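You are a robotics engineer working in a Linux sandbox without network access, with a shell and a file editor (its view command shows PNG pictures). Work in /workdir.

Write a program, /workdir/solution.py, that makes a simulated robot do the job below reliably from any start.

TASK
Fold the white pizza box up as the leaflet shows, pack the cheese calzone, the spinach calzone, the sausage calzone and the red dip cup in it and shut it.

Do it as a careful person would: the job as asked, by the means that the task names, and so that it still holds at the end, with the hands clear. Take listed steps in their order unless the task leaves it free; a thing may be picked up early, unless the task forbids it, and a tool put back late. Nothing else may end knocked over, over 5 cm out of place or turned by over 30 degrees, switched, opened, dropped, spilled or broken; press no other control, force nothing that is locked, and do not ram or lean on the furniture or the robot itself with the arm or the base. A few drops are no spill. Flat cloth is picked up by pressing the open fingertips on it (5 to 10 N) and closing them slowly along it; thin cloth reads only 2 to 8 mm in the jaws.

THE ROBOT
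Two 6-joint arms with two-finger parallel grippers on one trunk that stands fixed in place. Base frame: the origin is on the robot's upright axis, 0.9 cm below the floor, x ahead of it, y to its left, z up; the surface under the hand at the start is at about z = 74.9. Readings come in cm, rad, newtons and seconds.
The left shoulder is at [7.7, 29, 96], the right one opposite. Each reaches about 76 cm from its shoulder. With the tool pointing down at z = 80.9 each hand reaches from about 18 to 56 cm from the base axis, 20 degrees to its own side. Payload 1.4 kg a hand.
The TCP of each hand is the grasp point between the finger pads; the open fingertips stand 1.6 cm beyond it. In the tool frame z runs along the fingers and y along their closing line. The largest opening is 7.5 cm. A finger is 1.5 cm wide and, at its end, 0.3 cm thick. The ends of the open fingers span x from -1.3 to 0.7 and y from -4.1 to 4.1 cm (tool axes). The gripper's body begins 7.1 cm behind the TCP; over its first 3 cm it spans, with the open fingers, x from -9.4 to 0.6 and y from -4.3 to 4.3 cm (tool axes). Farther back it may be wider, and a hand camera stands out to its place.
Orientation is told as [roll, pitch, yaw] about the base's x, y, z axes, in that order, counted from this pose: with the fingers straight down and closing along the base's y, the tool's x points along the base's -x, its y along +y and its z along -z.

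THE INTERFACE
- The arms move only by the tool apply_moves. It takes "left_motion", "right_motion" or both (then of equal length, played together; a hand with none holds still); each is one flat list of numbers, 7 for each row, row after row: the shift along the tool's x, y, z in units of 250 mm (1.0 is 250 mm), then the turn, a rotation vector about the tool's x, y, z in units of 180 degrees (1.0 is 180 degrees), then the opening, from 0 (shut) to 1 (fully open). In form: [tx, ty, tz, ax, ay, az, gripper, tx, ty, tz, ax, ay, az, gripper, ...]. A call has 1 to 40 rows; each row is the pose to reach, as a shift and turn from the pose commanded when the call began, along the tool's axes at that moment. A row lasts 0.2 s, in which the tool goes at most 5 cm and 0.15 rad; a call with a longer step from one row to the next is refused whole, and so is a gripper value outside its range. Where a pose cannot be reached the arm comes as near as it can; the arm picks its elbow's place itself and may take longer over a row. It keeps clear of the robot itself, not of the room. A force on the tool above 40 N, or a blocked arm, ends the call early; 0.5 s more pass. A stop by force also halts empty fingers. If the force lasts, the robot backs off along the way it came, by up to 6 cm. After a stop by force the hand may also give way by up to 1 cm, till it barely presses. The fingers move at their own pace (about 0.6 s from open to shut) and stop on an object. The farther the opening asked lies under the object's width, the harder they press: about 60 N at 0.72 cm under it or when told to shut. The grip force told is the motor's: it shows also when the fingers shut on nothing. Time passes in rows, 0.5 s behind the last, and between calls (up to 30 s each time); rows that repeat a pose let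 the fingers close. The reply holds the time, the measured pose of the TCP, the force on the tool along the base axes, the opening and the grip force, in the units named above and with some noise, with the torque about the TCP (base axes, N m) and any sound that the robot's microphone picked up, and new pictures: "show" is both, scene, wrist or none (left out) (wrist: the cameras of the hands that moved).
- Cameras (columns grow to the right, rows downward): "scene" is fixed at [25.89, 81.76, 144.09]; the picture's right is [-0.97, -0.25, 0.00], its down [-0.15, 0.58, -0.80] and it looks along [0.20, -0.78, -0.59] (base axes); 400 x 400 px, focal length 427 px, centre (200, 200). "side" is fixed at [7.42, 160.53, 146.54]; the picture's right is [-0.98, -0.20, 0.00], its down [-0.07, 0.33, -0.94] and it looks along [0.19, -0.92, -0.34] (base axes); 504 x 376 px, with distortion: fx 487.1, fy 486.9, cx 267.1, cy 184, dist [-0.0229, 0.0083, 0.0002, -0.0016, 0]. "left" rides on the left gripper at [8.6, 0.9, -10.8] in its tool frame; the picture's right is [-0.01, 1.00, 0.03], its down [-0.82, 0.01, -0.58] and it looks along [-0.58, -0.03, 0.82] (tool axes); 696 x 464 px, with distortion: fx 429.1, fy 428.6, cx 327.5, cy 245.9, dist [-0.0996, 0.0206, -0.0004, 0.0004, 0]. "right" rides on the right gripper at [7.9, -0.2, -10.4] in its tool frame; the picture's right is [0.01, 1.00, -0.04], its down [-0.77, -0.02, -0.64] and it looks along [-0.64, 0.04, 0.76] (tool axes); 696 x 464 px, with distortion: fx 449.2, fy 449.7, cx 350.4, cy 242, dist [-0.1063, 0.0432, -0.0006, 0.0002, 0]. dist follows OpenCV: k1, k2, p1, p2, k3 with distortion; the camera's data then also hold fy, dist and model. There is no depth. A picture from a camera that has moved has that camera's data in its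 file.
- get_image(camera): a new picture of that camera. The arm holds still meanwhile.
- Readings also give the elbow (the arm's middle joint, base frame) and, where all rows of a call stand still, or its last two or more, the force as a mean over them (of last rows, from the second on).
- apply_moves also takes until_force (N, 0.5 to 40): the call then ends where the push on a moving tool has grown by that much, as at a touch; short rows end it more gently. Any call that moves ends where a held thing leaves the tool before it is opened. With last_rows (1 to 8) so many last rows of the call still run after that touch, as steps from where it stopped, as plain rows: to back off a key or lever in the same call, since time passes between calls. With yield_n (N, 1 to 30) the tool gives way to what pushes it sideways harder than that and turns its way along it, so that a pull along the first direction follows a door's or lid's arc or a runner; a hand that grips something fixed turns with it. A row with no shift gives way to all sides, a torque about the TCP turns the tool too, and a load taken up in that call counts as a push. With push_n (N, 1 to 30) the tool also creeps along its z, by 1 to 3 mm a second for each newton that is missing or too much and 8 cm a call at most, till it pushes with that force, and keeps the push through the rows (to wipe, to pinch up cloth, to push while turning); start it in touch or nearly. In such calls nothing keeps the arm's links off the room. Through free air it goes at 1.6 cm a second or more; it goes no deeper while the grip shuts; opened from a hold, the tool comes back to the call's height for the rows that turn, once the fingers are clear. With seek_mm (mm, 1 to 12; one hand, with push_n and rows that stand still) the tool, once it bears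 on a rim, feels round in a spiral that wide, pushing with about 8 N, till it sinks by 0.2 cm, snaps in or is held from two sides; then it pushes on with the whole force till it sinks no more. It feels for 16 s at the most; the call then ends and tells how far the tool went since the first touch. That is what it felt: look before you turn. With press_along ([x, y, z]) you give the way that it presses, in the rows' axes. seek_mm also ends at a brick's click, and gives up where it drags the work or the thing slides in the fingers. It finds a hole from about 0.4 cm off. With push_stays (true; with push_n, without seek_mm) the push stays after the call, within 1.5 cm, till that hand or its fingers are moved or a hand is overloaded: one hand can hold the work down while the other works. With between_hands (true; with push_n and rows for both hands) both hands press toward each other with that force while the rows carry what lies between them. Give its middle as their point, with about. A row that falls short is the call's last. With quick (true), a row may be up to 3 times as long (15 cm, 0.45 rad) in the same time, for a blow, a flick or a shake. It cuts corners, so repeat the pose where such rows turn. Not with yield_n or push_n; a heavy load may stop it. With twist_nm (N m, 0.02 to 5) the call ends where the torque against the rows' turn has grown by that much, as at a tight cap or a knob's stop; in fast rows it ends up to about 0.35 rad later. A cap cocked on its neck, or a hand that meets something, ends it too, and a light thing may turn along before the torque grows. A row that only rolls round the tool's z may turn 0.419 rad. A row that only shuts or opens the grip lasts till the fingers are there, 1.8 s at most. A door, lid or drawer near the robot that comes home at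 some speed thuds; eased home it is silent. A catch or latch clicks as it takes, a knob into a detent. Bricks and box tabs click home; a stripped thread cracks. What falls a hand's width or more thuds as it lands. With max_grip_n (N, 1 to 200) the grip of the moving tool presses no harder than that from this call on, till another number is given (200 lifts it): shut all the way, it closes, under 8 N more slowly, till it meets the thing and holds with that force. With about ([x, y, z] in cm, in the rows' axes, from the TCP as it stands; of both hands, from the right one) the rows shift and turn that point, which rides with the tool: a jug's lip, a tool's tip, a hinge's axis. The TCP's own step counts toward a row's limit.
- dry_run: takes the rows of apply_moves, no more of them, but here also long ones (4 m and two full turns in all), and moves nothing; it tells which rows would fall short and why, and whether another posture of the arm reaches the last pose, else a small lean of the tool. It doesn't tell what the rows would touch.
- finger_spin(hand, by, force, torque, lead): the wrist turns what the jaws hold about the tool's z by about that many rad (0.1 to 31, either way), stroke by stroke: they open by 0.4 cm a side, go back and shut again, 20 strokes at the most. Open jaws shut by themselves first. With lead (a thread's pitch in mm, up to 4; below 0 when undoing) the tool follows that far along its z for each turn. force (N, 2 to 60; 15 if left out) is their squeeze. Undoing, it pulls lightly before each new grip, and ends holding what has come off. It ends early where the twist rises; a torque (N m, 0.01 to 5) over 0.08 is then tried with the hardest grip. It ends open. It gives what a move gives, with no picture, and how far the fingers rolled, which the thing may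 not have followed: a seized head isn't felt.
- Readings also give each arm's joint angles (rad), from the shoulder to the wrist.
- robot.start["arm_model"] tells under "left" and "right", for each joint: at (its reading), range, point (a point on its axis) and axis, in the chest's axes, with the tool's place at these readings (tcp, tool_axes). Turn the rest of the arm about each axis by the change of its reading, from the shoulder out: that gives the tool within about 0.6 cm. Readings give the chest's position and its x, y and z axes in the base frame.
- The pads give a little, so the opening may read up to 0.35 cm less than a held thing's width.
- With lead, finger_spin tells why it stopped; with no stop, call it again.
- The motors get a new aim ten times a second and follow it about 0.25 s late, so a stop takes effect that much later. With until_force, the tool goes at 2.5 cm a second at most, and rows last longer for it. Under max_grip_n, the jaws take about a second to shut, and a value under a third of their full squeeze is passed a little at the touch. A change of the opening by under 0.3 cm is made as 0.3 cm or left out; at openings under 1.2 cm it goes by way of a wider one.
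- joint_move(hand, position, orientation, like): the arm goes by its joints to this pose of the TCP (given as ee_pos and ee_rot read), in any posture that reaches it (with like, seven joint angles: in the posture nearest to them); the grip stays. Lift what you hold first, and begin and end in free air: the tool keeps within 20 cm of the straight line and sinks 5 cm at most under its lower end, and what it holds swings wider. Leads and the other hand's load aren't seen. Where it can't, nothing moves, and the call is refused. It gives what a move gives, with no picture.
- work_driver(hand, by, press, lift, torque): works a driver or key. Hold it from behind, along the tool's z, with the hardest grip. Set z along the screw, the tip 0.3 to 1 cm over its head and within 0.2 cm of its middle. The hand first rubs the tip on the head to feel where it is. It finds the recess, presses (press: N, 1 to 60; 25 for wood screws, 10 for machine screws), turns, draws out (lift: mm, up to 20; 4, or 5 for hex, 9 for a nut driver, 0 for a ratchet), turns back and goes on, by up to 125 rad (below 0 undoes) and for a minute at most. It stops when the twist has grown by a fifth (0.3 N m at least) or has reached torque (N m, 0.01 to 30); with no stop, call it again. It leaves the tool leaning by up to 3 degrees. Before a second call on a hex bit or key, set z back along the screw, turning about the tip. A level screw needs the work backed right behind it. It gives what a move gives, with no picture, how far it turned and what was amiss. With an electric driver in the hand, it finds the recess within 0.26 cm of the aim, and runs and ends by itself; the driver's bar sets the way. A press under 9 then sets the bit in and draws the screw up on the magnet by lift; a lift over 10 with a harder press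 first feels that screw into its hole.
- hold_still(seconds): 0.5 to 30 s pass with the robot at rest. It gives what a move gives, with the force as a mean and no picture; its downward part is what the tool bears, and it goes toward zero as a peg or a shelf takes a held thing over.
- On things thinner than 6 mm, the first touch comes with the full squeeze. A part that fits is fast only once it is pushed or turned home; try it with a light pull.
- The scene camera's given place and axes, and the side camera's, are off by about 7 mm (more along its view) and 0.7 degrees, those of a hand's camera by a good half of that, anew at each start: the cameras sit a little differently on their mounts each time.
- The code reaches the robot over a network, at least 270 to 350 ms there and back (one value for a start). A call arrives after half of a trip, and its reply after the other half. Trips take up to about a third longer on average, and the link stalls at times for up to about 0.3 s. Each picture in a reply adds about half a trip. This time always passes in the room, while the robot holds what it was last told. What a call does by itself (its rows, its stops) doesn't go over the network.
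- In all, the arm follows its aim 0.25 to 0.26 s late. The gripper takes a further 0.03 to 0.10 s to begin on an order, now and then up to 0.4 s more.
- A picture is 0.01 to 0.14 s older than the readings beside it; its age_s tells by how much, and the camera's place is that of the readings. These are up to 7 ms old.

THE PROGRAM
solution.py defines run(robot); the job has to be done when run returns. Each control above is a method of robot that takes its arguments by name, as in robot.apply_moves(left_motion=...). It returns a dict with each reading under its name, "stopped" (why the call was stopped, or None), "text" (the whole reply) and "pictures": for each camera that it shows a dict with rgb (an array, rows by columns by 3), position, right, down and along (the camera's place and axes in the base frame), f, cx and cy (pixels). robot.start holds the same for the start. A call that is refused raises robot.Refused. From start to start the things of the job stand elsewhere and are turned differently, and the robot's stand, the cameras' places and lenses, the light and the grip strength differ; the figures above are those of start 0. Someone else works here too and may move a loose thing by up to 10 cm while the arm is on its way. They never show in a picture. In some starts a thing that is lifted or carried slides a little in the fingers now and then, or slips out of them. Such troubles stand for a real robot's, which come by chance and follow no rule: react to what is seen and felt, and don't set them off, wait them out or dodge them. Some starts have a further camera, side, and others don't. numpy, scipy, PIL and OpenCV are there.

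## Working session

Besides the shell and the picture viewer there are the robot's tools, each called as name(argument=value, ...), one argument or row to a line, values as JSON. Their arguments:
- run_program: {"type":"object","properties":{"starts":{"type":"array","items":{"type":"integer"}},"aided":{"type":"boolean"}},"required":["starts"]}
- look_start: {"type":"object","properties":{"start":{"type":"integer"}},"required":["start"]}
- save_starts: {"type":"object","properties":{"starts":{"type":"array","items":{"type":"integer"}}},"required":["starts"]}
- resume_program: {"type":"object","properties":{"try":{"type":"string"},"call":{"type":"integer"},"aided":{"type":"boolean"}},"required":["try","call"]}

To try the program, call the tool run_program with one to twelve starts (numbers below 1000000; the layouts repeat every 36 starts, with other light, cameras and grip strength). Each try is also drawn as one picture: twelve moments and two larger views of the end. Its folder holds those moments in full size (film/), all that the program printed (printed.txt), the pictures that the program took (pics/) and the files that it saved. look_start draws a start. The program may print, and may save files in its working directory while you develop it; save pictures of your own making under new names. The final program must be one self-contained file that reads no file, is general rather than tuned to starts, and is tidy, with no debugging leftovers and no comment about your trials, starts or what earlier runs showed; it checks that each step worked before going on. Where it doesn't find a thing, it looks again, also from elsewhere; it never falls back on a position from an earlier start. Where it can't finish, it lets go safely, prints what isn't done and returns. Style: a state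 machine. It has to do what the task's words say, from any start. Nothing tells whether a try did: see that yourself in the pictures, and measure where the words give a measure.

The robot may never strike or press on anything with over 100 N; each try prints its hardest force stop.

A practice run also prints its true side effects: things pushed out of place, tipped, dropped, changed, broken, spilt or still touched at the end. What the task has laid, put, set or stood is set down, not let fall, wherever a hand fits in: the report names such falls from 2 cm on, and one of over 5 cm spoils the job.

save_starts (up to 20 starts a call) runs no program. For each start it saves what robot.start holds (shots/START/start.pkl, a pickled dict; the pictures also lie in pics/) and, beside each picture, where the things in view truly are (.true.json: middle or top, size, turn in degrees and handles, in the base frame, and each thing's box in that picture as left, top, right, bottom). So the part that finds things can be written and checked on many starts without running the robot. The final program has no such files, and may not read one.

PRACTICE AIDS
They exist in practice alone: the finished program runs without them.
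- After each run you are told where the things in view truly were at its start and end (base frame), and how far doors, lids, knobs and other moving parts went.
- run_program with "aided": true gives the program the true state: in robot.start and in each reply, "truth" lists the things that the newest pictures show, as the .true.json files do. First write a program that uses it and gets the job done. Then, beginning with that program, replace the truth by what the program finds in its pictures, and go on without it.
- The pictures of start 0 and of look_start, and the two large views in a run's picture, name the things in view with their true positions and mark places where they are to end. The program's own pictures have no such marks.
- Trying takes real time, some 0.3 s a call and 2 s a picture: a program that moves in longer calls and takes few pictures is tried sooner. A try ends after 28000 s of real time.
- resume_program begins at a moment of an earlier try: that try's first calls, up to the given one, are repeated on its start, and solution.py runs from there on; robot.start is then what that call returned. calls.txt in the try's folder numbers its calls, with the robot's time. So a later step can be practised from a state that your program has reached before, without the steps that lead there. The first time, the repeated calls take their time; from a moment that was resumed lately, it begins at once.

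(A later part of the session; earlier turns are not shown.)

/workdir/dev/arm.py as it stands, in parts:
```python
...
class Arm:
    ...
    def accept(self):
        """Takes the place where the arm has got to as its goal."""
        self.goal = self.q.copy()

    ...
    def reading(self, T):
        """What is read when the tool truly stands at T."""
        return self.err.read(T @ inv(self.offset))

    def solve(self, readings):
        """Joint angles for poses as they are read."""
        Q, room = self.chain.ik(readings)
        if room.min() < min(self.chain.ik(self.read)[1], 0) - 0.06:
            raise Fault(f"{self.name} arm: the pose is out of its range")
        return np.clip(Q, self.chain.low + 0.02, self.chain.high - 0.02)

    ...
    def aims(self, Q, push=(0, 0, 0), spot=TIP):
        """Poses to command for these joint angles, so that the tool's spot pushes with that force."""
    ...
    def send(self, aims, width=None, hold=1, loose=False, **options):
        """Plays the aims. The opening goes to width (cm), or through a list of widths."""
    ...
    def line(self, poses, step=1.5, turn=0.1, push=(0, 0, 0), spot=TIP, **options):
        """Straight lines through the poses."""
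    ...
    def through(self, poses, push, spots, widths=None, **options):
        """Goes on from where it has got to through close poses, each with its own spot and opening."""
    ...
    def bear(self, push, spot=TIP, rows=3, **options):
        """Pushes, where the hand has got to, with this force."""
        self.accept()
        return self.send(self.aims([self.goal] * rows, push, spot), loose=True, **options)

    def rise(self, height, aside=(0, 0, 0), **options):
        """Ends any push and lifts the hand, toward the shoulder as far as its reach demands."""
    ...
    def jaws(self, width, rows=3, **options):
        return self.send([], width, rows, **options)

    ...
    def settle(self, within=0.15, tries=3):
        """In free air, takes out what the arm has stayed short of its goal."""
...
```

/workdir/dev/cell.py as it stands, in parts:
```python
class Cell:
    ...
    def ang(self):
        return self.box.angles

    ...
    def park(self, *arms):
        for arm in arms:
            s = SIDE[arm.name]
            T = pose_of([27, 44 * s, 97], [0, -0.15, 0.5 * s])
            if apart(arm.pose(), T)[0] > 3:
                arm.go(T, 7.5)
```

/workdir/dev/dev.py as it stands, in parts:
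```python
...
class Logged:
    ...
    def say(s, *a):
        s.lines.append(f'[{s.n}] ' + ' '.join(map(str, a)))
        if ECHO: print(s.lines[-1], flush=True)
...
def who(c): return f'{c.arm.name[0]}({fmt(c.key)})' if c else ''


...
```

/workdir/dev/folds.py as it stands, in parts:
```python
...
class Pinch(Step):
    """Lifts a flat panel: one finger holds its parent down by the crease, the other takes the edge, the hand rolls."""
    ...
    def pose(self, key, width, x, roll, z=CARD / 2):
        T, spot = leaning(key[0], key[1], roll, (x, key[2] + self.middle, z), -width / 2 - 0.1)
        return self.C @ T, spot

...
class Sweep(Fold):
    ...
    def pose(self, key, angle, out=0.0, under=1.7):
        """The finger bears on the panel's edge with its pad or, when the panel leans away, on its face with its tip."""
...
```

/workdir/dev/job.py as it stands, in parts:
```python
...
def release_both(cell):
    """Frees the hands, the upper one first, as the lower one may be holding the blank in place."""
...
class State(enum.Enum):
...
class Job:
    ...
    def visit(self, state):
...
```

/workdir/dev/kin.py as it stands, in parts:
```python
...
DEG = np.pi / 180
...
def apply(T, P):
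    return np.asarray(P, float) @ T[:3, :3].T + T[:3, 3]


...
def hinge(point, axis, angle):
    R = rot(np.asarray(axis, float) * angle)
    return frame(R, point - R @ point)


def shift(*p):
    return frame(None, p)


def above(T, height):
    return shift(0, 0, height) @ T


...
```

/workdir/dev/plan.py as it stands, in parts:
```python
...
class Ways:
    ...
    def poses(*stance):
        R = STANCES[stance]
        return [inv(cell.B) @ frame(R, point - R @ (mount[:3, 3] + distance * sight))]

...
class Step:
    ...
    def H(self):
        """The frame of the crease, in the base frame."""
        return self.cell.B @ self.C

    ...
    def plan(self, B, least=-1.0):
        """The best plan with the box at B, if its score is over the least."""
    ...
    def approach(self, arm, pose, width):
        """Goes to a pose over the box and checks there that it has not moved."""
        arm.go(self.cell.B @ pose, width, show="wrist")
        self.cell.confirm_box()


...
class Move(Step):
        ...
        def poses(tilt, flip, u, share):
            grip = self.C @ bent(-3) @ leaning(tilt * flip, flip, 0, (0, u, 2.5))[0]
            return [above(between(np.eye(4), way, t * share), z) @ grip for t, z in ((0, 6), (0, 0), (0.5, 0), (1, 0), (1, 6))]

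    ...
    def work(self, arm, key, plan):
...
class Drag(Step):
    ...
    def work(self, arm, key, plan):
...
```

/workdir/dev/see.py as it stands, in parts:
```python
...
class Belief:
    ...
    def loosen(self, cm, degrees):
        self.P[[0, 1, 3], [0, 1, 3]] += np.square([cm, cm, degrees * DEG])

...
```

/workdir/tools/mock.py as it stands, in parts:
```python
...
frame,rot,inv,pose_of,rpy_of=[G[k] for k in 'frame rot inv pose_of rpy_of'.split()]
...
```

```bash
cd /workdir && cat dev/plan.py dev/dev.py
```

```text
Choice = collections.namedtuple("Choice", "score arm key poses spheres blockers")
Plan = collections.namedtuple("Plan", "score work help")
NO_PLAN = Plan(-9.0, None, None)
# Where the weight of the blank acts, in the box frame.
WEIGHT = np.array([0.0, 8.5, 0.0])
# Orientations of the hand, by (tilt, direction of the tilt, turn about the fingers).
STANCES = {(t, a, s): rot(rz(a * DEG) @ Y * t * DEG) @ rz(s * DEG) @ DOWN
           for t in (0, 15, 30, 42) for a in range(0, 360, 45 if t else 360) for s in range(0, 360, 45)}


def upright(fore, flip):
    """Tool orientation in a crease's frame: closing across the crease, leaning along it."""
    return aim((0, 0, 0), (0, np.tan(fore * DEG), -1), (0, flip, 0))[:3, :3]


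def corner(R, y=0.0):
    """The lower corner of a fingertip, in the tool frame."""
    return np.array([0.6 if R[2, 0] < 0 else -0.6, y, 1.55])


def placed(R, place, y=0.0):
    return frame(R, place - R @ corner(R, y))


def leaning(fore, flip, roll, place, finger=0.0):
    """Pose, in a crease's frame, with the fingertip that stands so far outward at a place; and that fingertip."""
    U = upright(fore, flip)
    R, y = bent(roll)[:3, :3] @ U, np.sign(U[0, 1]) * finger
    return placed(R, np.asarray(place, float), y), corner(R, y)


class Ways:
    """The ways in which a hand can do something: for each key a cost and the poses passed, at these openings."""

    def __init__(self, keys, cost, poses, widths, touching=(), margin=1.0):
        self.keys = list(keys)
        self.cost = np.array([cost(*key) for key in self.keys], float)
        self.poses = np.array([poses(*key) for key in self.keys])
        self.widths, self.touching, self.margin = np.array(widths, float), touching, margin
        self.marks = []

    def resting(self, point, cost):
        """Adds a cost that depends on how far inside the table's edges a point of each way lies."""
        self.marks.append((np.array([point(*key) for key in self.keys]), cost))
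        return self

    def rank(self, cell, arm, B, tried=()):
        """The choices that this arm has with the box at B, the best first. What was tried before counts less."""
        cost = self.cost + sum(more(cell.inland(apply(B, points))) for points, more in self.marks)
        for name, key in tried:
            cost = cost + 0.25 * (name == arm.name) * np.mean(np.array(self.keys) == np.array(key), 1) ** 2
        P = B @ self.poses
        Q = arm.chain.ik(P)[0]
        room = arm.chain.ik(arm.err.roughly_read(P, Q))[1].min(1)
        smooth = np.abs(np.diff(Q, axis=1)).max((1, 2), initial=0) < 2
        ease = np.minimum(room / 0.35, 1)
        fit = np.nonzero(smooth & (room > 0.06) & (ease - cost > -0.4))[0]
        if not len(fit):
            return []
        S = arm_spheres(arm.chain, Q[fit], self.widths)
        bulk, sparse, S = S[:, :, BULK], S[:, :, SPARSE], S.reshape(len(fit), -1, 4)
        blocks = Blocks(cell.fixed() + [b for n, b in box_blocks(B, cell.ang).items()
                                        if n not in self.touching and b[0][2, 2] < 0.999])
        free = np.minimum((blocks.gap(bulk) - self.margin) / 2, (lowest(bulk) - cell.table - 0.6) / 1.2).min(1)
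        low = S[..., 2] - S[..., 3] < cell.table + 4
        hit = np.zeros((len(fit), len(cell.food)), bool)
        for k, food in enumerate(cell.food):
            hit[np.nonzero(low)[0][gap_between(S[low][:, None], food.spheres(cell.table)) < self.margin], k] = True
        score = np.minimum(ease[fit], free) - cost[fit] - 0.25 * hit.sum(1)
        return [Choice(score[k], arm, self.keys[fit[k]], self.poses[fit[k]], sparse[k],
                       list(itertools.compress(cell.food, hit[k]))) for k in np.argsort(-score) if free[k] > 0]

    def best(self, cell, *arms):
        choices = [choice for arm in arms for choice in self.rank(cell, arm, cell.B)[:1]]
        return max(choices, key=lambda choice: choice.score, default=None)


@functools.cache
def holds(*ys):
    """The ways to hold the blank down with shut fingers."""
    return Ways([(x, y, *stance) for x in (-6, 0, 6) for y in ys for stance in STANCES],
                lambda x, y, tilt, *_: 0.004 * tilt,
                lambda x, y, *stance: [placed(STANCES[stance], np.array([x, y, z])) for z in (CARD / 2, 6)],
                0).resting(lambda x, y, *_: (x, y, 0), lambda inland: 9 * (inland < 2))


def view(cell, arm, point, distance, width=0.0, slant=np.zeros(3)):
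    """A picture of a point from about this far above, slanting either way along a direction as far as the arm can."""
    mount = cell.mounts[arm.name]
    sight = unit(mount[:3, :3] @ (0, -0.22 if width else -0.28, 1))

    def cost(*stance):
        return 0.6 * min(np.linalg.norm(STANCES[stance] @ sight + unit(Z + s * slant)) for s in (1, -1))

    def poses(*stance):
        R = STANCES[stance]
        return [inv(cell.B) @ frame(R, point - R @ (mount[:3, 3] + distance * sight))]

    choice = Ways(STANCES, cost, poses, width, margin=2).best(cell, arm)
    if not choice:
        return []
    cell.park(arm.other)
    arm.go(cell.B @ choice.poses[0], width, show="wrist")
    return cell.fresh


def press(arm, T, force):
    """Lowers the fingertips to the pose T and presses them down."""
    arm.line([above(T, 1), T, above(T, -0.4)], step=1.2)
    arm.bear(-force * Z)


class Step:
    """A piece of work on the box, by one hand (ways) and perhaps with the help of the other (helps)."""

    ways = helps = None
    STATION = (40.5, 15, 177)

    def __init__(self, cell, name):
        self.cell, self.name, self.C, self.changes = cell, name, crease(name, cell.ang), [name]
        self.tried = cell.tried[type(self).__name__, name]

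    @property
    def H(self):
        """The frame of the crease, in the base frame."""
        return self.cell.B @ self.C

    def mismatch(self, key, places):
        """The cost of the helping hand being at these places while the other works in this way."""
        return 0.0

    def plan(self, B, least=-1.0):
        """The best plan with the box at B, if its score is over the least."""
        best = NO_PLAN
        for arm in self.cell.arms.values():
            works = [w for w in self.ways.rank(self.cell, arm, B, self.tried)[:60] if w.score > max(least, best.score)]
            if works and not self.helps:
                best = Plan(works[0].score, works[0], None)
            helps = [h for h in self.helps.rank(self.cell, arm.other, B) if not h.blockers] if works and self.helps else []
            if not helps:
                continue
            scores = np.array([h.score for h in helps])
            places, spheres = np.array([h.poses[0, :3, 3] for h in helps]), np.array([h.spheres[0] for h in helps])
            for work in works:
                both = np.minimum(scores, work.score) - self.mismatch(work.key, places)
                fit = np.nonzero(both > max(least, best.score + 0.02))[0]
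                if len(fit):
                    gap = gap_between(spheres[fit], work.spheres.reshape(-1, 4))
                    both = np.where(gap > 4, np.minimum(both[fit], (gap - 4) / 4), -9)
                    k = (both + 0.001 * np.minimum(gap, 20)).argmax()
                    best = max(best, Plan(both[k], work, helps[fit[k]]), key=lambda plan: plan.score)
        return best

    def perform(self, plan):
        cell, arm = self.cell, plan.work.arm
        self.tried.append((arm.name, plan.work.key))
        cell.park(arm if plan.help else arm.other)
        if plan.help:
            self.hold(plan.help)
        self.work(arm, plan.work.key, plan)
        if plan.help:
            arm.other.rise(7)
        cell.box.loosen(0.6, 1.5)
        self.review(arm)

    def review(self, arm):
        """Finds out from two pictures how far the work has got."""
        cell = self.cell
        T, low, high = box_blocks(cell.B, cell.ang)[self.name]
        point = 0.75 * apply(T, (low + high) / 2) + 0.25 * cell.B[:3, 3]
        shots = [shot for slant in (0, 0.7) for shot in view(cell, arm, point, 36, slant=slant * self.H[:3, 0])
                 or view(cell, arm.other, point, 36, slant=slant * self.H[:3, 0])]
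        cell.inspect(shots, self.changes)
        cell.watch(shots)

    def hold(self, choice):
        """The helping hand presses the blank down."""
        self.approach(choice.arm, choice.poses[1], 0)
        press(choice.arm, self.cell.B @ choice.poses[0], 20)
        self.cell.box.loosen(0.3, 0.5)

    def approach(self, arm, pose, width):
        """Goes to a pose over the box and checks there that it has not moved."""
        arm.go(self.cell.B @ pose, width, show="wrist")
        self.cell.confirm_box()


def handles(cell):
    return [n for n in ("side+", "side-") if cell.ang[n] > 55]


class Move(Step):
    """Slides the box toward a place by one of its raised sides. The grip also stands a leaning side upright."""

    def __init__(self, cell, side, target):
        super().__init__(cell, side)
        self.way = way = inv(cell.B) @ target

        def poses(tilt, flip, u, share):
            grip = self.C @ bent(-3) @ leaning(tilt * flip, flip, 0, (0, u, 2.5))[0]
            return [above(between(np.eye(4), way, t * share), z) @ grip for t, z in ((0, 6), (0, 0), (0.5, 0), (1, 0), (1, 6))]

        self.ways = Ways(itertools.product(range(-40, 21, 10), (1, -1), (0, -3, 3), (1, 0.5)),
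                         lambda tilt, flip, u, share: 0.005 * abs(tilt) + 0.02 * abs(u) + 1.2 * (1 - share),
                         poses, 4.5, PANELS)

    def work(self, arm, key, plan):
        cell, (hover, grip) = self.cell, plan.work.poses[:2]
        self.approach(arm, hover, 5)
        arm.line(cell.B @ grip, step=1)
        arm.settle(0.4)
        arm.jaws(0, 6, max_grip_n=35)
        if arm.width < 0.08:
            raise Fault("the side is not between the fingers")
        start, end = cell.B, between(cell.B, cell.B @ self.way, key[3])
        if apart(start, end)[0] > 0.1 or apart(start, end)[1] > 0.01:
            arm.line([above(between(start, end, t), 0.7) @ grip for t in np.linspace(0, 1, 6)] + [end @ grip], 1, 0.04)
        for food in cell.food:
            if in_box(cell, food):
                food.put(end @ inv(start) @ food.pose(0))
        cell.box.B = end
        cell.box.loosen(1.5, 4)
        arm.jaws(4, max_grip_n=200)
        arm.rise(7)
        self.tried.clear()


class Drag(Step):
    """Slides the blank toward a place, without turning it, by the fingertips pressed on it."""

    def __init__(self, cell, target):
        super().__init__(cell, "back")
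        self.changes = []
        way = apply(inv(cell.B) @ target, WEIGHT) - WEIGHT
        self.along = unit(way + 1e-6)
        self.way = way + 0.8 * self.along

        def cost(x, y, tilt, turn):
            arm = (x, y, 0) - WEIGHT
            return 0.06 * abs(cross(arm, self.along)[2]) - 0.01 * min(arm @ self.along, 0) + 0.004 * abs(tilt)

        def poses(x, y, tilt, turn):
            return [placed(rz(turn * DEG) @ rot(Y * tilt * DEG) @ DOWN, (x, y, z) + t * self.way)
                    for t, z in ((0, 6), (0, CARD / 2), (1, CARD / 2), (1, 6))]

        self.ways = Ways(itertools.product((0, -5, 5), (-2, 3, 8, 13, 19), range(-30, 31, 15), range(0, 360, 45)),
                         cost, poses, 7.5)
        for t in (0, 1):
            self.ways.resting(lambda x, y, *_: (x, y, 0) + t * self.way, lambda inland: 9 * (inland < 5))

    def work(self, arm, key, plan):
        cell = self.cell
        self.approach(arm, plan.work.poses[0], 7.5)
        press(arm, cell.B @ plan.work.poses[1], 14)
        start, R = arm.pose(), cell.B[:3, :3]
        arm.nudge(R @ self.way, 0.8, push=R @ self.along * 6 - 14 * Z, loose=True)
        cell.box.B = shift(*(arm.pose() - start)[:3, 3] * (1, 1, 0) - R @ self.along * 0.8) @ cell.B
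        cell.box.loosen(1.5, 5)
        arm.rise(8)


def in_box(cell, food):
    return np.abs(apply(inv(cell.B), np.r_[food.place, 0])[:2]).max() < 10


def outline_spheres(angles):
    """Small spheres along the edges of all panels, in the box frame."""
    rims = {n: np.r_[rim_points(PANELS[n][3], 2.5)[0], PANELS[n][3]] for n in PANELS}
    P = np.vstack([apply(T, np.c_[rims[n], np.zeros(len(rims[n]))]) for n, T in unfold(angles).items()])
    return np.c_[P, np.full(len(P), 0.1)]


def stations(cell, ideal, effort):
    """Poses at which the box could be worked on, as (cost, pose, food in the way), the cheapest first."""
    s = -np.sign(cell.B[0, 0])
    x, y, yaw = ideal[0], s * ideal[1], 90 + s * (ideal[2] - 90)

    def price(B):
        return 0.012 * np.hypot(B[0, 3] - x, B[1, 3] - y) + 0.006 * abs(wrap(yaw_of(B) - yaw * DEG)) / DEG

    yield price(cell.B), cell.B, []
    outline = outline_spheres(cell.ang)
    fixed, loose = Blocks(cell.fixed()), [f for f in cell.food if not in_box(cell, f)]
    turns = {k: yaw + 8 * k for k in range(-5, 6)} if handles(cell) else {0: yaw_of(cell.B) / DEG}
    grid = [level(x + 2.5 * i, y + 3 * j, turns[k], cell.B[2, 3])
            for i, j, k in itertools.product(range(-4, 7), range(-5, 6), turns)
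            if max(abs(i), abs(j), abs(k)) < 2 or (i + j + k) % 2 == 0]
    for B in sorted(grid, key=price):
        if cell.inland(apply(B, [WEIGHT, (0, 0, 0)])).min() < 6:
            continue
        swept = moved(np.array([between(cell.B, B, t) for t in np.linspace(0, 1, 9)]), outline)
        gaps = [fixed.gap(swept) - 1] + [gap_between(swept, f.spheres(cell.table)) for f in loose]
        close = [(gap[1:] < min(1.5, gap[0] - 0.2)).any() for gap in gaps]
        if not close[0]:
            yield price(B) + effort, B, list(itertools.compress(loose, close[1:]))


def best_station(cell, step, plan, effort):
    """Where to do a step that has this plan where the box is, if moving costs that effort; and what food is in the way."""
    best, budget = (-np.inf, None, None), 60
    for cost, B, blockers in stations(cell, step.STATION, effort):
        if 0.6 - cost < best[0] or budget == 0:
            break
        cost += 0.12 * len(blockers)
        if 0.6 - cost > best[0]:
            there = plan if B is cell.B else step.plan(B, max(best[0] + cost, -1))
            budget -= best[0] > -np.inf
            if there.work and min(there.score, 0.6) - cost > best[0]:
                best = (min(there.score, 0.6) - cost, B, blockers + there.work.blockers)
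    if best[1] is None:
        raise Fault(f"the {step.name} is out of reach")
    return best[1:]
# ---- development only ----
import pickle as _pk, time as _time, sys as _sys, base64 as _b64, zlib as _zl
TRUE = {'right side': 'side+', 'left side': 'side-', 'front wall': 'front', 'wall top': 'rim', 'inner wall': 'inner', 'back wall': 'back', 'lid': 'lid', 'lid flap': 'flap',
        'right lid wing': 'wing+', 'left lid wing': 'wing-', 'right front ear': 'front ear+', 'left front ear': 'front ear-', 'right back ear': 'back ear+', 'left back ear': 'back ear-'}
MOCK = False; ECHO = False; STOP = globals().get('STOP'); BLOB = globals().get('BLOB'); MAXFAULT = globals().get('MAXFAULT', 6)
def short(n): return n.replace('front ear', 'fe').replace('back ear', 'be').replace('side', 's').replace('wing', 'w')
def fmt(k): return ','.join(f'{v:g}' for v in k)


class Logged:
    def __init__(s, robot):
        s._r = robot; s.start = robot.start; s.Refused = robot.Refused; s.log = []; s.n = 0; s.lines = []; s.tru = dict.fromkeys(PANELS, 0.0); s.food = {}; s.b = None; s.peak = {}
        s._add('start', {}, robot.start)
    def _add(s, name, kw, o):
        d = {k: v for k, v in o.items() if k not in ('pictures',)}; d['pictures'] = {}
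        for c, p in (o.get('pictures') or {}).items():
            if not MOCK: p = dict(p); p['png'] = cv2.imencode('.png', p.pop('rgb')[:, :, ::-1])[1]; d['pictures'][c] = p
        f = _sys._getframe(2); names = []
        while f and f.f_code.co_name != 'visit': names.append(f.f_code.co_name); f = f.f_back
        s.log.append(dict(n=s.n, call=name, kw=kw, out=d, tag='<'.join(n for n in names if n not in ('call', 'send', 'advance', 'perform', 'g', 'wrapped'))[:60]))
        T = {t['name']: t for t in o.get('truth', [])}
        for k, v in TRUE.items():
            if 'white pizza box ' + k in T: s.tru[v] = T['white pizza box ' + k]['now']; s.peak[v] = max(s.peak.get(v, 0), s.tru[v])
        s.food.update({n: t for n, t in T.items() if 'calzone' in n or 'dip cup' in n}); s.b = T.get('white pizza box', s.b)
        if o.get('heard'): s.say('  heard', o['heard'])
    def say(s, *a):
        s.lines.append(f'[{s.n}] ' + ' '.join(map(str, a)))
        if ECHO: print(s.lines[-1], flush=True)
    def __getattr__(s, name):
        f = getattr(s._r, name)
        def g(**kw):
            o = f(**kw); s.n += 1; s._add(name, kw, o); return o
        return g


def patch(cls, name):
    def deco(g):
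        f = getattr(cls, name)
        def wrapped(*a, **k): return g(f, *a, **k)
        setattr(cls, name, wrapped)
    return deco


def who(c): return f'{c.arm.name[0]}({fmt(c.key)})' if c else ''


@patch(Step, 'perform')
def g(f, s, plan):
    R.peak = {}; R.notes = []; n0 = R.n
    try: f(s, plan)
    finally:
        c = s.cell; names = family('front') + ['side+', 'side-', 'front ear+', 'front ear-'] if isinstance(s, Roll) else family('back') + ['back ear+', 'back ear-'] if s.name == 'lid' else family(s.name)[:2] + [PANELS[s.name][0]] * ('ear' in s.name or s.name == 'inner')
        R.say(f'{n0}', type(s).__name__, short(s.name), who(plan.work), who(plan.help), f'v{plan.score:.2f}', *R.notes, f'^{R.peak.get(s.name, 0):.0f}', *[f'{short(n)}={R.tru[n]:.0f}({c.ang[n]:.0f})' for n in names],
              f'| {c.B[0, 3]:.1f} {c.B[1, 3]:.1f} {yaw_of(c.B) / DEG % 360:.0f}', *([f"e{R.b['centre'][0] - c.B[0, 3]:.1f},{R.b['centre'][1] - c.B[1, 3]:.1f},{wrap(R.b['yaw'] * DEG - yaw_of(c.B)) / DEG:.0f}"] if R.b and not MOCK else []))


@patch(Fold, 'swing')
def g(f, s, *a, **k):
    n = R.n; r = f(s, *a, **k); R.notes.append(f'sw{r:.0f}/{R.n - n}'); return r


@patch(Carry, 'pick')
def g(f, s, arm, grasp):
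    r = f(s, arm, grasp); R.notes.append(f'w{arm.width} d{(r - grasp)[:3, 3].round(1)}'); return r


@patch(Carry, 'perform')
def g(f, s):
    R.notes = []; n0 = R.n; p = s.food.place
    try: f(s)
    finally:
        T = s.targets[s.choice.key[-1]][1]; t = min(R.food.values(), key=lambda t: np.linalg.norm(s.food.place - t['centre'][:2]), default=None)
        R.say(n0, 'Carry', s.food.kind, p.round(), who(s.choice), f'v{s.score:.2f} to {T[:2, 3].round(1)}{yaw_of(T) / DEG:.0f}', *R.notes, 'seen', apply(inv(s.cell.B), np.r_[s.food.place, 0])[:2].round(1), f'{s.food.doubt:.1f}',
              *(['true', apply(inv(level(*R.b['centre'][:2], R.b['yaw'], R.b['centre'][2])), t['centre']).round(1), t['tilt']] if t and not MOCK else []))


@patch(Belief, 'study')
def g(f, s, shot):
    r = f(s, shot)
    if r[1] < 0 and s is J.cell.box: R.say('  disagrees', shot.camera, round(r[0]))
    return r


CASES = []; CHEAT = globals().get('CHEAT')
@patch(Cell, 'inspect')
def g(f, c, shots, names):
    if not MOCK:
        S = [{**{k: v for k, v in s.__dict__.items() if k not in ('rgb', 'grey', 'light', 'warmth')}, 'png': cv2.imencode('.png', s.rgb[:, :, ::-1])[1], 'hidden': cv2.imencode('.png', s.hidden.astype(np.uint8))[1]} for s in shots]
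        CASES.append(dict(n=R.n, step=type(J.step).__name__, names=list(names), shots=S, tru=dict(R.tru), b=R.b, box=copy.deepcopy({k: v for k, v in c.box.__dict__.items() if k != 'errors'}),
                          weights={n: e.weights.copy() for n, e in c.box.errors.items()}, food=[dict(x.__dict__) for x in c.food], edges=c.edges, tfood=copy.deepcopy(R.food), leaflet=c.leaflet))
    try: f(c, shots, names)
    finally:
        bad = [n for n, a in c.ang.items() if abs(a - R.tru[n]) > (18 if n in ('rim', 'inner') else 8)] if R.b and not MOCK else []
        if bad: R.say('  MISREAD', *[f'{short(n)}={R.tru[n]:.0f}({c.ang[n]:.0f})' for n in bad])
        if bad and CHEAT: c.box.assume(LATCHED if R.tru['rim'] > 65 and R.tru['front'] > 80 else {n: R.tru[n] for n in family('front')} if c.box.latched else {}); c.box.assume({n: R.tru[n] for n in bad if not (c.box.latched and n in LATCHED)})


def dumps(j):
    c = j.cell; d = {k: v for k, v in c.__dict__.items() if k not in ('robot', 'arms', 'box', 'fresh', 'food', 'tried')}
    K = {k: v for k, v in c.box.__dict__.items() if k != 'errors'}; K['P'] = np.linalg.cholesky(K['P'] + 1e-9 * np.eye(len(K['P']))).astype(np.float32)
    return _zl.compress(_pk.dumps(({n: {k: v for k, v in a.__dict__.items() if k not in ('cell', 'chain', 'err')} for n, a in c.arms.items()}, {n: e.weights for n, e in c.box.errors.items()}, K, d,
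                                   [f.__dict__ for f in c.food], {k: v for k, v in c.tried.items() if isinstance(k, tuple)}, j.state.name, j.stage.name, R.n)))


def loads(j, blob):
    c = j.cell; A, E, K, d, F, tried, state, stage, R.n = _pk.loads(_zl.decompress(blob)); c.__dict__.update(d); L = K['P'].astype(float); K['P'] = L @ L.T; c.box.__dict__.update(K)
    for n in A: c.arms[n].__dict__.update(A[n])
    for n in E: c.box.errors[n].weights = E[n]
    c.food = [Food.__new__(Food) for _ in F]
    for f, v in zip(c.food, F): f.__dict__.update(v)
    c.tried.update(tried); j.state, j.stage, j.first = State[state], State[stage], []


@patch(Job, 'visit')
def g(f, j, state):
    if not MOCK: R.log[-1]['state'] = dumps(j)
    if state.name == STOP or j.visits[State.RECOVER] >= MAXFAULT: return State.DONE
    t = _time.process_time(); nxt = f(j, state); c = j.cell
    if nxt is State.RECOVER: R.say('FAULT', state.name, j.trouble[:110])
    elif state in (State.SURVEY, State.RECOVER, State.FIND_FOOD, State.CHECK):
        R.say(state.name, f'{c.B[:3, 3].round(1)} {yaw_of(c.B) / DEG % 360:.0f}', R.b and (R.b['centre'], R.b['yaw']), f'inland {c.edges and c.inland(c.B[:3, 3]).round(1)}', *[f'{x.kind[:2]}{x.place.round()}' for x in c.food],
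              *([a.offset[:3, 3].round(1) for a in c.arms.values()] if state is State.SURVEY else [f'{short(n)}={R.tru[n]:.0f}({a:.0f})' for n, a in c.ang.items() if abs(a - R.tru[n]) > 8 or state is State.CHECK and n in ('lid', 'back')] * (not MOCK)))
    if _time.process_time() - t > 25: R.say('  slow', round(_time.process_time() - t))
    return nxt


def run(robot):
    import traceback
    global R, J
    R = Logged(robot); t = _time.process_time(); J = None
    try:
        J = Job(R)
        if BLOB and robot.start['clock'] > 0: loads(J, _b64.b64decode(BLOB[min(BLOB, key=lambda t: abs(t - robot.start['clock']))]))
        globals().get('main', Job.run)(J)
    except Exception:
        R.say('ERROR', *[l + '\n' for l in traceback.format_exc().split('\n') if l.strip(' ~^')][-9:])
    R.say('END', J and J.stage.name, 'faults', J and J.visits[State.RECOVER], 'cpu', round(_time.process_time() - t))
    if not MOCK: _pk.dump(R.log, open('log.pkl', 'wb')); _pk.dump((robot.start['arm_model'], CASES), open('cases.pkl', 'wb')); open('notes.txt', 'w').write('\n'.join(R.lines) + '\n'); print(R.lines[-1])
```

```bash
cd /workdir && cat > dev/x5.py <<'EOF'
CHEAT = True
def main(J):
    cell = J.cell; J.visit(State.SURVEY)
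    for name in ('side-', 'side+', 'wing-'):
        s = J.step = Pinch(cell, name); plan = s.plan(cell.B)
        if plan.score < 0.1 or plan.work.blockers: continue
        arm, key = plan.work.arm, plan.work.key; cell.park(arm.other); R.say(name, who(plan.work))
        def st():
            T = inv(s.H) @ arm.pose(); g = np.sign(T[0, 1]); F = s.H[:3, :3].T @ arm.force
            return f"{arm.width:.2f} g{arm.squeeze:2.0f} r{np.arcsin(g * T[2, 1]) / DEG:4.1f} F{F[0]:3.0f},{F[2]:3.0f} a{R.tru[name]:3.0f} |"
        for tag, P, mode, L, n in (('diag', 23, 'diag', 0, 2), ('f14', 23, 14, 0, 6), ('f9', 23, 9, 0, 6), ('pos', 23, 'pos', 0, 6), ('fast', 23, 'pos', 0, 3), ('lat', 23, 'pos', 6, 6), ('P31', 31, 'pos', 0, 6), ('hold', 23, 'hold', 0, 3)):
            try:
                s.approach(arm, plan.work.poses[0], 7.5); out = s.H[:3, 0]
                T, spot = s.pose(key, 7.5, -s.inside, -s.LEAN); T = cell.B @ T
                if R.tru[name] > 0.7:
                    F = shift(*-out * 2) @ T; arm.line([above(F, 3), F, above(F, -0.5)]); arm.rise(3, show='wrist')
                a0 = R.tru[name]
                arm.line(above(T, 2)); arm.settle(0.2)
                arm.line([above(T, 1), T, above(T, -0.25)], step=0.8)
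                arm.bear(-5 * Z, spot * (1, -0.1, 1), 2)
                arm.bear(-P * Z, spot * (1, 0.6, 1))
                w0 = s.depth + (0.9 if mode == 'pos' else 0.6)
                arm.send([arm.cmd] * 7, np.linspace(7.5, w0, 8)[1:], loose=True, show='wrist' if mode == 'diag' else 'none')
                if not isinstance(mode, str): arm.jaws(0, 4, loose=True, max_grip_n=mode)
                notes = [st()]
                spot, start = s.pose(key, arm.width, 0, 0)[1], arm.pose()
                at = lambda roll: hinge(apply(start, spot), -s.H[:3, 1], roll * DEG) @ start
                if mode == 'diag':
                    arm.accept()
                    for roll in (3, 7, 12, 18):
                        arm.send(arm.aims([arm.solve(arm.reading(at(roll)))], -P * Z, spot), loose=True, show='wrist'); notes.append(st())
                else:
                    rolls = np.linspace(0, 18, n + 1)
                    arm.through([at(r) for r in rolls], -P * Z - L * out, [spot] * len(rolls), list(np.linspace(w0 - 0.3, s.depth, n + 1)) if mode == 'pos' else None, show='wrist'); notes.append(st())
                R.say(f'  {tag:4} {a0:.0f}', *notes)
                arm.jaws(min(arm.width + 0.35, 7.5), loose=True, max_grip_n=200)
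                arm.accept()
                arm.line([arm.pose()] * 2 + [above(arm.pose(), 1.2)], loose=True)
                arm.line([above(arm.pose(), 3), cell.B @ plan.work.poses[0]], width=7.5, loose=True)
                cell.box.loosen(0.6, 1.5); cell.ang[name] = R.tru[name]
            except Fault as e: R.say('FAULT', tag, e); release_both(cell)
EOF
grep -n "release_both" dev/*.py | head -3; ./mk x5 && timeout 500 python3 tools/mock.py 7 2>&1 | tail -8 | cut -c1-200
```

```text
dev/job.py:53:def release_both(cell):
dev/job.py:232:        release_both(cell)
dev/job.py:244:            release_both(self.cell)
[211]   f14  0 5.80 g10 r-3.4 F  0,  0 a  0 | 5.80 g10 r14.6 F  0,  0 a  0 |
[222]   f9   0 0.28 g10 r-3.4 F  0,  0 a  0 | 0.28 g10 r14.6 F  0,  0 a  0 |
[232]   pos  0 5.32 g10 r-3.4 F  0,  0 a  0 | 4.42 g10 r14.6 F  0,  0 a  0 |
[242]   fast 0 5.32 g10 r-3.4 F  0,  0 a  0 | 4.42 g10 r14.6 F  0,  0 a  0 |
[252]   lat  0 5.32 g10 r-3.4 F  0,  0 a  0 | 4.42 g10 r14.6 F  0,  0 a  0 |
[262]   P31  0 5.32 g10 r-3.4 F  0,  0 a  0 | 4.42 g10 r14.6 F  0,  0 a  0 |
[272]   hold 0 5.02 g10 r-3.4 F  0,  0 a  0 | 5.02 g10 r14.6 F  0,  0 a  0 |
[275] END SURVEY faults 0 cpu 2
```

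run_program(
  starts=[7,3,20,26],
  aided=true,
)

```text
start 7: the program ran to its end; ended at 742 s after 320 calls; force stops 2, the hardest at 48 N; side effects: none; picture: runs/077_start7/film.png
truly, at the start (base frame, cm): white pizza box middle [44.5, 5.7, 73.8], turned 165.0 degrees; cheese calzone middle [34.0, 35.0, 74.7], turned 25.0 degrees; white pizza box inside top [44.4, 5.5, 74.0], turned 165.0 degrees; spinach calzone middle [49.7, 50.0, 74.7], turned -79.0 degrees; sausage calzone middle [58.2, -32.2, 74.7], turned 52.0 degrees; red dip cup middle [56.1, -42.5, 75.0], turned 37.0 degrees; white pizza box right front ear middle [35.6, 21.9, 73.8], turned to -0.0 degrees (shut 90.0, open 0.0); white pizza box front wall middle [48.0, 18.6, 73.8], turned to -0.0 degrees (shut 90.0, open 0.0); white pizza box wall top middle [48.8, 21.4, 73.8], turned to -0.0 degrees (shut 90.0, open 0.0); white pizza box inner wall middle [49.6, 24.3, 73.8], turned to 0.0 degrees (shut 90.0, open 0.0); white pizza box right side middle [32.1, 9.1, 73.8], turned to 0.0 degrees (shut 90.0, open 0.0); white pizza box lid flap middle [34.2, -31.4, 73.8], turned to 0.0 degrees (shut 90.0, open 0.0); white pizza box left front ear middle [60.3, 15.1, 73.8], turned to -0.0 degrees (shut 90.0, open 0.0); white pizza box right back ear middle [28.6, -3.7, 73.8], turned to 0.0 degrees (shut 90.0, open 0.0); white pizza box left side middle [56.8, 2.3, 73.8], turned to 0.0 degrees (shut 90.0, open 0.0); white pizza box back wall middle [40.9, -7.1, 73.8], turned to -0.0 degrees (shut 90.0, open 0.0)
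truly, at the end (base frame, cm): white pizza box middle [47.0, 4.3, 73.8], turned 167.0 degrees; cheese calzone middle [34.0, 35.0, 74.7], turned 25.0 degrees; white pizza box inside top [47.0, 4.1, 74.0], turned 167.0 degrees; spinach calzone middle [49.7, 50.0, 74.7], turned -79.0 degrees; sausage calzone middle [58.2, -32.2, 74.7], turned 52.0 degrees; red dip cup middle [56.1, -42.5, 75.0], turned 37.0 degrees; white pizza box left lid wing middle [52.8, -24.1, 73.8], turned to 0.1 degrees (shut 90.0, open 0.0); white pizza box lid middle [41.3, -21.2, 73.8], turned to 0.0 degrees (shut 90.0, open 0.0); white pizza box lid flap middle [38.6, -33.3, 73.8], turned to 0.5 degrees (shut 90.0, open 0.0); white pizza box left back ear middle [56.6, -11.4, 73.8], turned to 0.0 degrees (shut 90.0, open 0.0); white pizza box back wall middle [44.1, -8.7, 73.8], turned to -0.1 degrees (shut 90.0, open 0.0); white pizza box right lid wing middle [29.7, -19.0, 73.8], turned to 0.3 degrees (shut 90.0, open 0.0); white pizza box right back ear middle [31.7, -5.9, 74.2], turned to -0.0 degrees (shut 90.0, open 0.0); white pizza box left side middle [59.5, 1.5, 73.8], turned to 0.0 degrees (shut 90.0, open 0.0); white pizza box right front ear middle [37.4, 20.0, 74.2], turned to 0.0 degrees (shut 90.0, open 0.0); yellow finger guard middle [78.9, -55.4, 76.8], turned 98.0 degrees
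truly, parts that move: white pizza box right front ear turns from 90 (shut) to 0 (open) degrees: -0 at the start, -0 to -0 on the way, 0 at the end; white pizza box front wall turns from 90 (shut) to 0 (open) degrees: -0 at the start, -0 to 0.1 on the way, 0 at the end; white pizza box wall top turns from 90 (shut) to 0 (open) degrees: -0 at the start, -0 to -0 on the way, -0 at the end; white pizza box inner wall turns from 90 (shut) to 0 (open) degrees: 0 at the start, 0 to 0 on the way, 0 at the end; white pizza box right side turns from 90 (shut) to 0 (open) degrees: 0 at the start, 0 to 24.4 on the way, 7.9 at the end; white pizza box lid flap turns from 90 (shut) to 0 (open) degrees: 0 at the start, 0 to 0.5 on the way, 0.5 at the end; white pizza box left front ear turns from 90 (shut) to 0 (open) degrees: -0 at the start, -0 to -0 on the way, 0 at the end; white pizza box right back ear turns from 90 (shut) to 0 (open) degrees: 0 at the start, 0 to 0 on the way, -0 at the end
[320] END SURVEY faults 0 cpu 12

start 3: the program ran to its end; ended at 718 s after 312 calls; force stops 1, the hardest at 40 N; side effects: none; picture: runs/077_start3/film.png
truly, at the start (base frame, cm): white pizza box middle [42.3, 1.0, 75.1], turned 167.0 degrees; cheese calzone middle [54.0, -54.3, 76.0], turned 153.0 degrees; white pizza box inside top [42.3, 0.8, 75.3], turned 167.0 degrees; spinach calzone middle [75.6, 29.1, 76.0], turned -4.0 degrees; sausage calzone middle [49.2, 38.9, 76.0], turned -42.0 degrees; red dip cup middle [24.9, -39.3, 76.3], turned 67.0 degrees; white pizza box right front ear middle [32.7, 16.7, 75.1], turned to -0.0 degrees (shut 90.0, open 0.0); white pizza box right back ear middle [26.9, -9.1, 75.1], turned to 0.0 degrees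 (shut 90.0, open 0.0); white pizza box right side middle [29.8, 3.8, 75.1], turned to 0.0 degrees (shut 90.0, open 0.0); white pizza box right lid wing middle [25.0, -22.2, 75.1], turned to 0.0 degrees (shut 90.0, open 0.0); white pizza box front wall middle [45.2, 14.0, 75.1], turned to -0.0 degrees (shut 90.0, open 0.0); white pizza box back wall middle [39.4, -12.0, 75.1], turned to -0.0 degrees (shut 90.0, open 0.0); white pizza box wall top middle [45.9, 16.9, 75.1], turned to -0.0 degrees (shut 90.0, open 0.0); white pizza box inner wall middle [46.5, 19.8, 75.1], turned to 0.0 degrees (shut 90.0, open 0.0); white pizza box lid middle [36.6, -24.5, 75.1], turned to 0.0 degrees (shut 90.0, open 0.0); white pizza box left front ear middle [57.7, 11.1, 75.1], turned to -0.0 degrees (shut 90.0, open 0.0)
truly, at the end (base frame, cm): white pizza box middle [46.0, -0.4, 75.1], turned 162.0 degrees; cheese calzone middle [54.0, -54.3, 76.0], turned 153.0 degrees; white pizza box inside top [45.9, -0.6, 75.3], turned 162.0 degrees; spinach calzone middle [75.6, 29.1, 76.0], turned -4.0 degrees; sausage calzone middle [49.2, 38.9, 76.0], turned -42.0 degrees; red dip cup middle [24.9, -39.3, 76.3], turned 67.0 degrees; white pizza box left lid wing middle [48.9, -29.3, 75.3], turned to 4.3 degrees (shut 90.0, open 0.0); white pizza box lid middle [37.8, -25.2, 75.1], turned to 0.1 degrees (shut 90.0, open 0.0); white pizza box left back ear middle [53.9, -17.0, 75.5], turned to 0.1 degrees (shut 90.0, open 0.0); white pizza box lid flap middle [33.9, -36.9, 75.2], turned to 0.3 degrees (shut 90.0, open 0.0); white pizza box back wall middle [41.8, -13.1, 75.1], turned to -0.1 degrees (shut 90.0, open 0.0); white pizza box right lid wing middle [26.4, -21.8, 75.2], turned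 to 0.3 degrees (shut 90.0, open 0.0); white pizza box right back ear middle [29.7, -9.0, 75.4], turned to 0.1 degrees (shut 90.0, open 0.0); white pizza box left side middle [58.1, -4.4, 75.5], turned to 7.9 degrees (shut 90.0, open 0.0); white pizza box right front ear middle [38.0, 16.2, 75.4], turned to 0.0 degrees (shut 90.0, open 0.0); white pizza box right side middle [33.8, 3.6, 75.4], turned to 6.4 degrees (shut 90.0, open 0.0)
truly, parts that move: white pizza box right front ear turns from 90 (shut) to 0 (open) degrees: -0 at the start, -0 to -0 on the way, 0 at the end; white pizza box right back ear turns from 90 (shut) to 0 (open) degrees: 0 at the start, 0 to 0.1 on the way, 0.1 at the end; white pizza box right side turns from 90 (shut) to 0 (open) degrees: 0 at the start, 0 to 22.3 on the way, 6.4 at the end; white pizza box right lid wing turns from 90 (shut) to 0 (open) degrees: 0 at the start, 0 to 0.4 on the way, 0.3 at the end; white pizza box front wall turns from 90 (shut) to 0 (open) degrees: -0 at the start, -0 to 0.1 on the way, 0 at the end; white pizza box back wall turns from 90 (shut) to 0 (open) degrees: -0 at the start, -0.1 to 0.4 on the way, -0.1 at the end; white pizza box wall top turns from 90 (shut) to 0 (open) degrees: -0 at the start, -0 to -0 on the way, -0 at the end; white pizza box inner wall turns from 90 (shut) to 0 (open) degrees: 0 at the start, 0 to 0 on the way, -0 at the end
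[312] END SURVEY faults 0 cpu 13

start 20: the program ran to its end; ended at 772 s after 331 calls; force stops 1, the hardest at 40 N; side effects: none; picture: runs/077_start20/film.png
truly, at the start (base frame, cm): white pizza box middle [41.6, 26.4, 73.8], turned 143.0 degrees; cheese calzone middle [68.8, 51.7, 74.6], turned -152.0 degrees; white pizza box inside top [41.5, 26.2, 73.9], turned 143.0 degrees; spinach calzone middle [56.4, -12.0, 74.6], turned 165.0 degrees; sausage calzone middle [29.7, 53.6, 74.6], turned 14.0 degrees; red dip cup middle [61.7, -35.3, 74.9], turned -72.0 degrees; white pizza box left lid wing middle [35.0, -1.9, 73.8], turned to 0.0 degrees (shut 90.0, open 0.0); white pizza box lid flap middle [18.4, -4.3, 73.8], turned to -0.0 degrees (shut 90.0, open 0.0); white pizza box lid middle [25.8, 5.6, 73.8], turned to -0.0 degrees (shut 90.0, open 0.0); white pizza box right back ear middle [23.4, 23.5, 73.8], turned to 0.0 degrees (shut 90.0, open 0.0); white pizza box right side middle [31.4, 34.1, 73.8], turned to 0.0 degrees (shut 90.0, open 0.0); white pizza box back wall middle [33.6, 15.8, 73.8], turned to -0.0 degrees (shut 90.0, open 0.0); white pizza box right lid wing middle [16.2, 12.4, 73.8], turned to 0.0 degrees (shut 90.0, open 0.0); white pizza box left back ear middle [43.8, 8.1, 73.8], turned to 0.0 degrees (shut 90.0, open 0.0); white pizza box right front ear middle [39.4, 44.7, 73.8], turned to 0.0 degrees (shut 90.0, open 0.0); white pizza box left side middle [51.8, 18.6, 73.8], turned to 0.0 degrees (shut 90.0, open 0.0)
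truly, at the end (base frame, cm): white pizza box middle [41.8, 25.6, 73.8], turned 144.0 degrees; cheese calzone middle [68.8, 51.7, 74.6], turned -152.0 degrees; white pizza box inside top [41.7, 25.5, 73.9], turned 144.0 degrees; spinach calzone middle [56.4, -12.0, 74.6], turned 165.0 degrees; red dip cup middle [61.7, -35.3, 74.9], turned -72.0 degrees; white pizza box left lid wing middle [35.8, -2.7, 74.3], turned to 15.0 degrees (shut 90.0, open 0.0); white pizza box left back ear middle [44.4, 7.4, 74.2], turned to 0.0 degrees (shut 90.0, open 0.0); white pizza box lid middle [26.5, 4.4, 73.8], turned to 0.0 degrees (shut 90.0, open 0.0); white pizza box back wall middle [34.0, 14.8, 73.8], turned to -0.0 degrees (shut 90.0, open 0.0); white pizza box lid flap middle [19.3, -5.6, 73.8], turned to -0.0 degrees (shut 90.0, open 0.0); white pizza box right lid wing middle [16.7, 11.1, 73.8], turned to -0.0 degrees (shut 90.0, open 0.0); white pizza box left side middle [52.2, 18.1, 74.2], turned to 10.2 degrees (shut 90.0, open 0.0); white pizza box right back ear middle [23.7, 22.3, 74.2], turned to -0.2 degrees (shut 90.0, open 0.0); white pizza box right side middle [31.5, 33.1, 74.2], turned to 8.7 degrees (shut 90.0, open 0.0); white pizza box left front ear middle [59.9, 28.9, 74.2], turned to -0.0 degrees (shut 90.0, open 0.0); white pizza box front wall middle [49.6, 36.4, 73.8], turned to 0.0 degrees (shut 90.0, open 0.0)
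truly, parts that move: white pizza box left lid wing turns from 90 (shut) to 0 (open) degrees: 0 at the start, 0 to 35.2 on the way, 15 at the end; white pizza box lid flap turns from 90 (shut) to 0 (open) degrees: -0 at the start, -0 to -0 on the way, -0 at the end; white pizza box lid turns from 90 (shut) to 0 (open) degrees: -0 at the start, -0.1 to 0.1 on the way, 0 at the end; white pizza box right back ear turns from 90 (shut) to 0 (open) degrees: 0 at the start, -0.2 to 0.1 on the way, -0.2 at the end; white pizza box right side turns from 90 (shut) to 0 (open) degrees: 0 at the start, 0 to 26.5 on the way, 8.7 at the end; white pizza box back wall turns from 90 (shut) to 0 (open) degrees: -0 at the start, -0.2 to 0.8 on the way, -0 at the end; white pizza box right lid wing turns from 90 (shut) to 0 (open) degrees: 0 at the start, 0 to 0 on the way, -0 at the end; white pizza box left back ear turns from 90 (shut) to 0 (open) degrees: 0 at the start, 0 to 0 on the way, 0 at the end
[331] END SURVEY faults 0 cpu 23

start 26: the program ran to its end; ended at 309 s after 121 calls; force stops 1, the hardest at 40 N; side effects: none; picture: runs/077_start26/film.png
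truly, at the start (base frame, cm): white pizza box middle [46.6, 8.0, 74.0], turned -155.0 degrees; cheese calzone middle [52.5, 41.3, 74.8], turned -163.0 degrees; white pizza box inside top [46.7, 7.9, 74.1], turned -155.0 degrees; spinach calzone middle [38.6, 38.6, 74.8], turned -48.0 degrees; sausage calzone middle [74.1, -35.8, 74.8], turned -10.0 degrees; red dip cup middle [38.3, -38.8, 75.1], turned 140.0 degrees; white pizza box right front ear middle [29.4, 14.6, 74.0], turned to -0.0 degrees (shut 90.0, open 0.0); white pizza box wall top middle [39.7, 22.8, 74.0], turned to -0.0 degrees (shut 90.0, open 0.0); white pizza box front wall middle [40.9, 20.1, 74.0], turned to -0.0 degrees (shut 90.0, open 0.0); white pizza box inner wall middle [38.4, 25.5, 74.0], turned to 0.0 degrees (shut 90.0, open 0.0); white pizza box right side middle [35.0, 2.6, 74.0], turned to 0.0 degrees (shut 90.0, open 0.0); white pizza box right back ear middle [40.7, -9.4, 74.0], turned to 0.0 degrees (shut 90.0, open 0.0); white pizza box left front ear middle [52.5, 25.5, 74.0], turned to -0.0 degrees (shut 90.0, open 0.0); white pizza box right lid wing middle [47.2, -21.0, 74.0], turned to 0.0 degrees (shut 90.0, open 0.0); white pizza box back wall middle [52.3, -4.0, 74.0], turned to -0.0 degrees (shut 90.0, open 0.0); white pizza box left side middle [58.2, 13.5, 74.0], turned to 0.0 degrees (shut 90.0, open 0.0)
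truly, at the end (base frame, cm): white pizza box middle [44.7, 6.5, 74.0], turned -156.0 degrees; cheese calzone middle [52.5, 41.3, 74.8], turned -163.0 degrees; white pizza box inside top [44.8, 6.4, 74.1], turned -156.0 degrees; spinach calzone middle [38.6, 38.6, 74.8], turned -48.0 degrees; sausage calzone middle [74.1, -35.8, 74.8], turned -10.0 degrees; red dip cup middle [38.3, -38.8, 75.1], turned 140.0 degrees; white pizza box right side middle [33.0, 1.3, 74.3], turned to 6.8 degrees (shut 90.0, open 0.0); white pizza box right back ear middle [38.4, -10.8, 74.3], turned to 0.1 degrees (shut 90.0, open 0.0); white pizza box right front ear middle [27.7, 13.4, 74.3], turned to 0.0 degrees (shut 90.0, open 0.0); white pizza box back wall middle [50.1, -5.7, 74.0], turned to 0.0 degrees (shut 90.0, open 0.0); white pizza box front wall middle [39.3, 18.7, 74.0], turned to 0.1 degrees (shut 90.0, open 0.0); white pizza box wall top middle [38.1, 21.4, 74.0], turned to -0.0 degrees (shut 90.0, open 0.0); white pizza box inner wall middle [36.9, 24.1, 74.0], turned to -0.0 degrees (shut 90.0, open 0.0); white pizza box left side middle [56.4, 11.7, 74.0], turned to 0.0 degrees (shut 90.0, open 0.0); white pizza box right lid wing middle [44.7, -22.5, 74.0], turned to 0.3 degrees (shut 90.0, open 0.0); white pizza box left back ear middle [61.8, -0.4, 74.0], turned to 0.0 degrees (shut 90.0, open 0.0)
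truly, parts that move: white pizza box right front ear turns from 90 (shut) to 0 (open) degrees: -0 at the start, -0 to -0 on the way, 0 at the end; white pizza box wall top turns from 90 (shut) to 0 (open) degrees: -0 at the start, -0 to -0 on the way, -0 at the end; white pizza box front wall turns from 90 (shut) to 0 (open) degrees: -0 at the start, -0 to 0.1 on the way, 0.1 at the end; white pizza box inner wall turns from 90 (shut) to 0 (open) degrees: 0 at the start, 0 to 0 on the way, -0 at the end; white pizza box right side turns from 90 (shut) to 0 (open) degrees: 0 at the start, 0 to 22.7 on the way, 6.8 at the end; white pizza box right back ear turns from 90 (shut) to 0 (open) degrees: 0 at the start, 0 to 0.1 on the way, 0.1 at the end; white pizza box left front ear turns from 90 (shut) to 0 (open) degrees: -0 at the start, -0 to -0 on the way, 0 at the end; white pizza box right lid wing turns from 90 (shut) to 0 (open) degrees: 0 at the start, 0 to 0.3 on the way, 0.3 at the end
[121] END SURVEY faults 0 cpu 10
```

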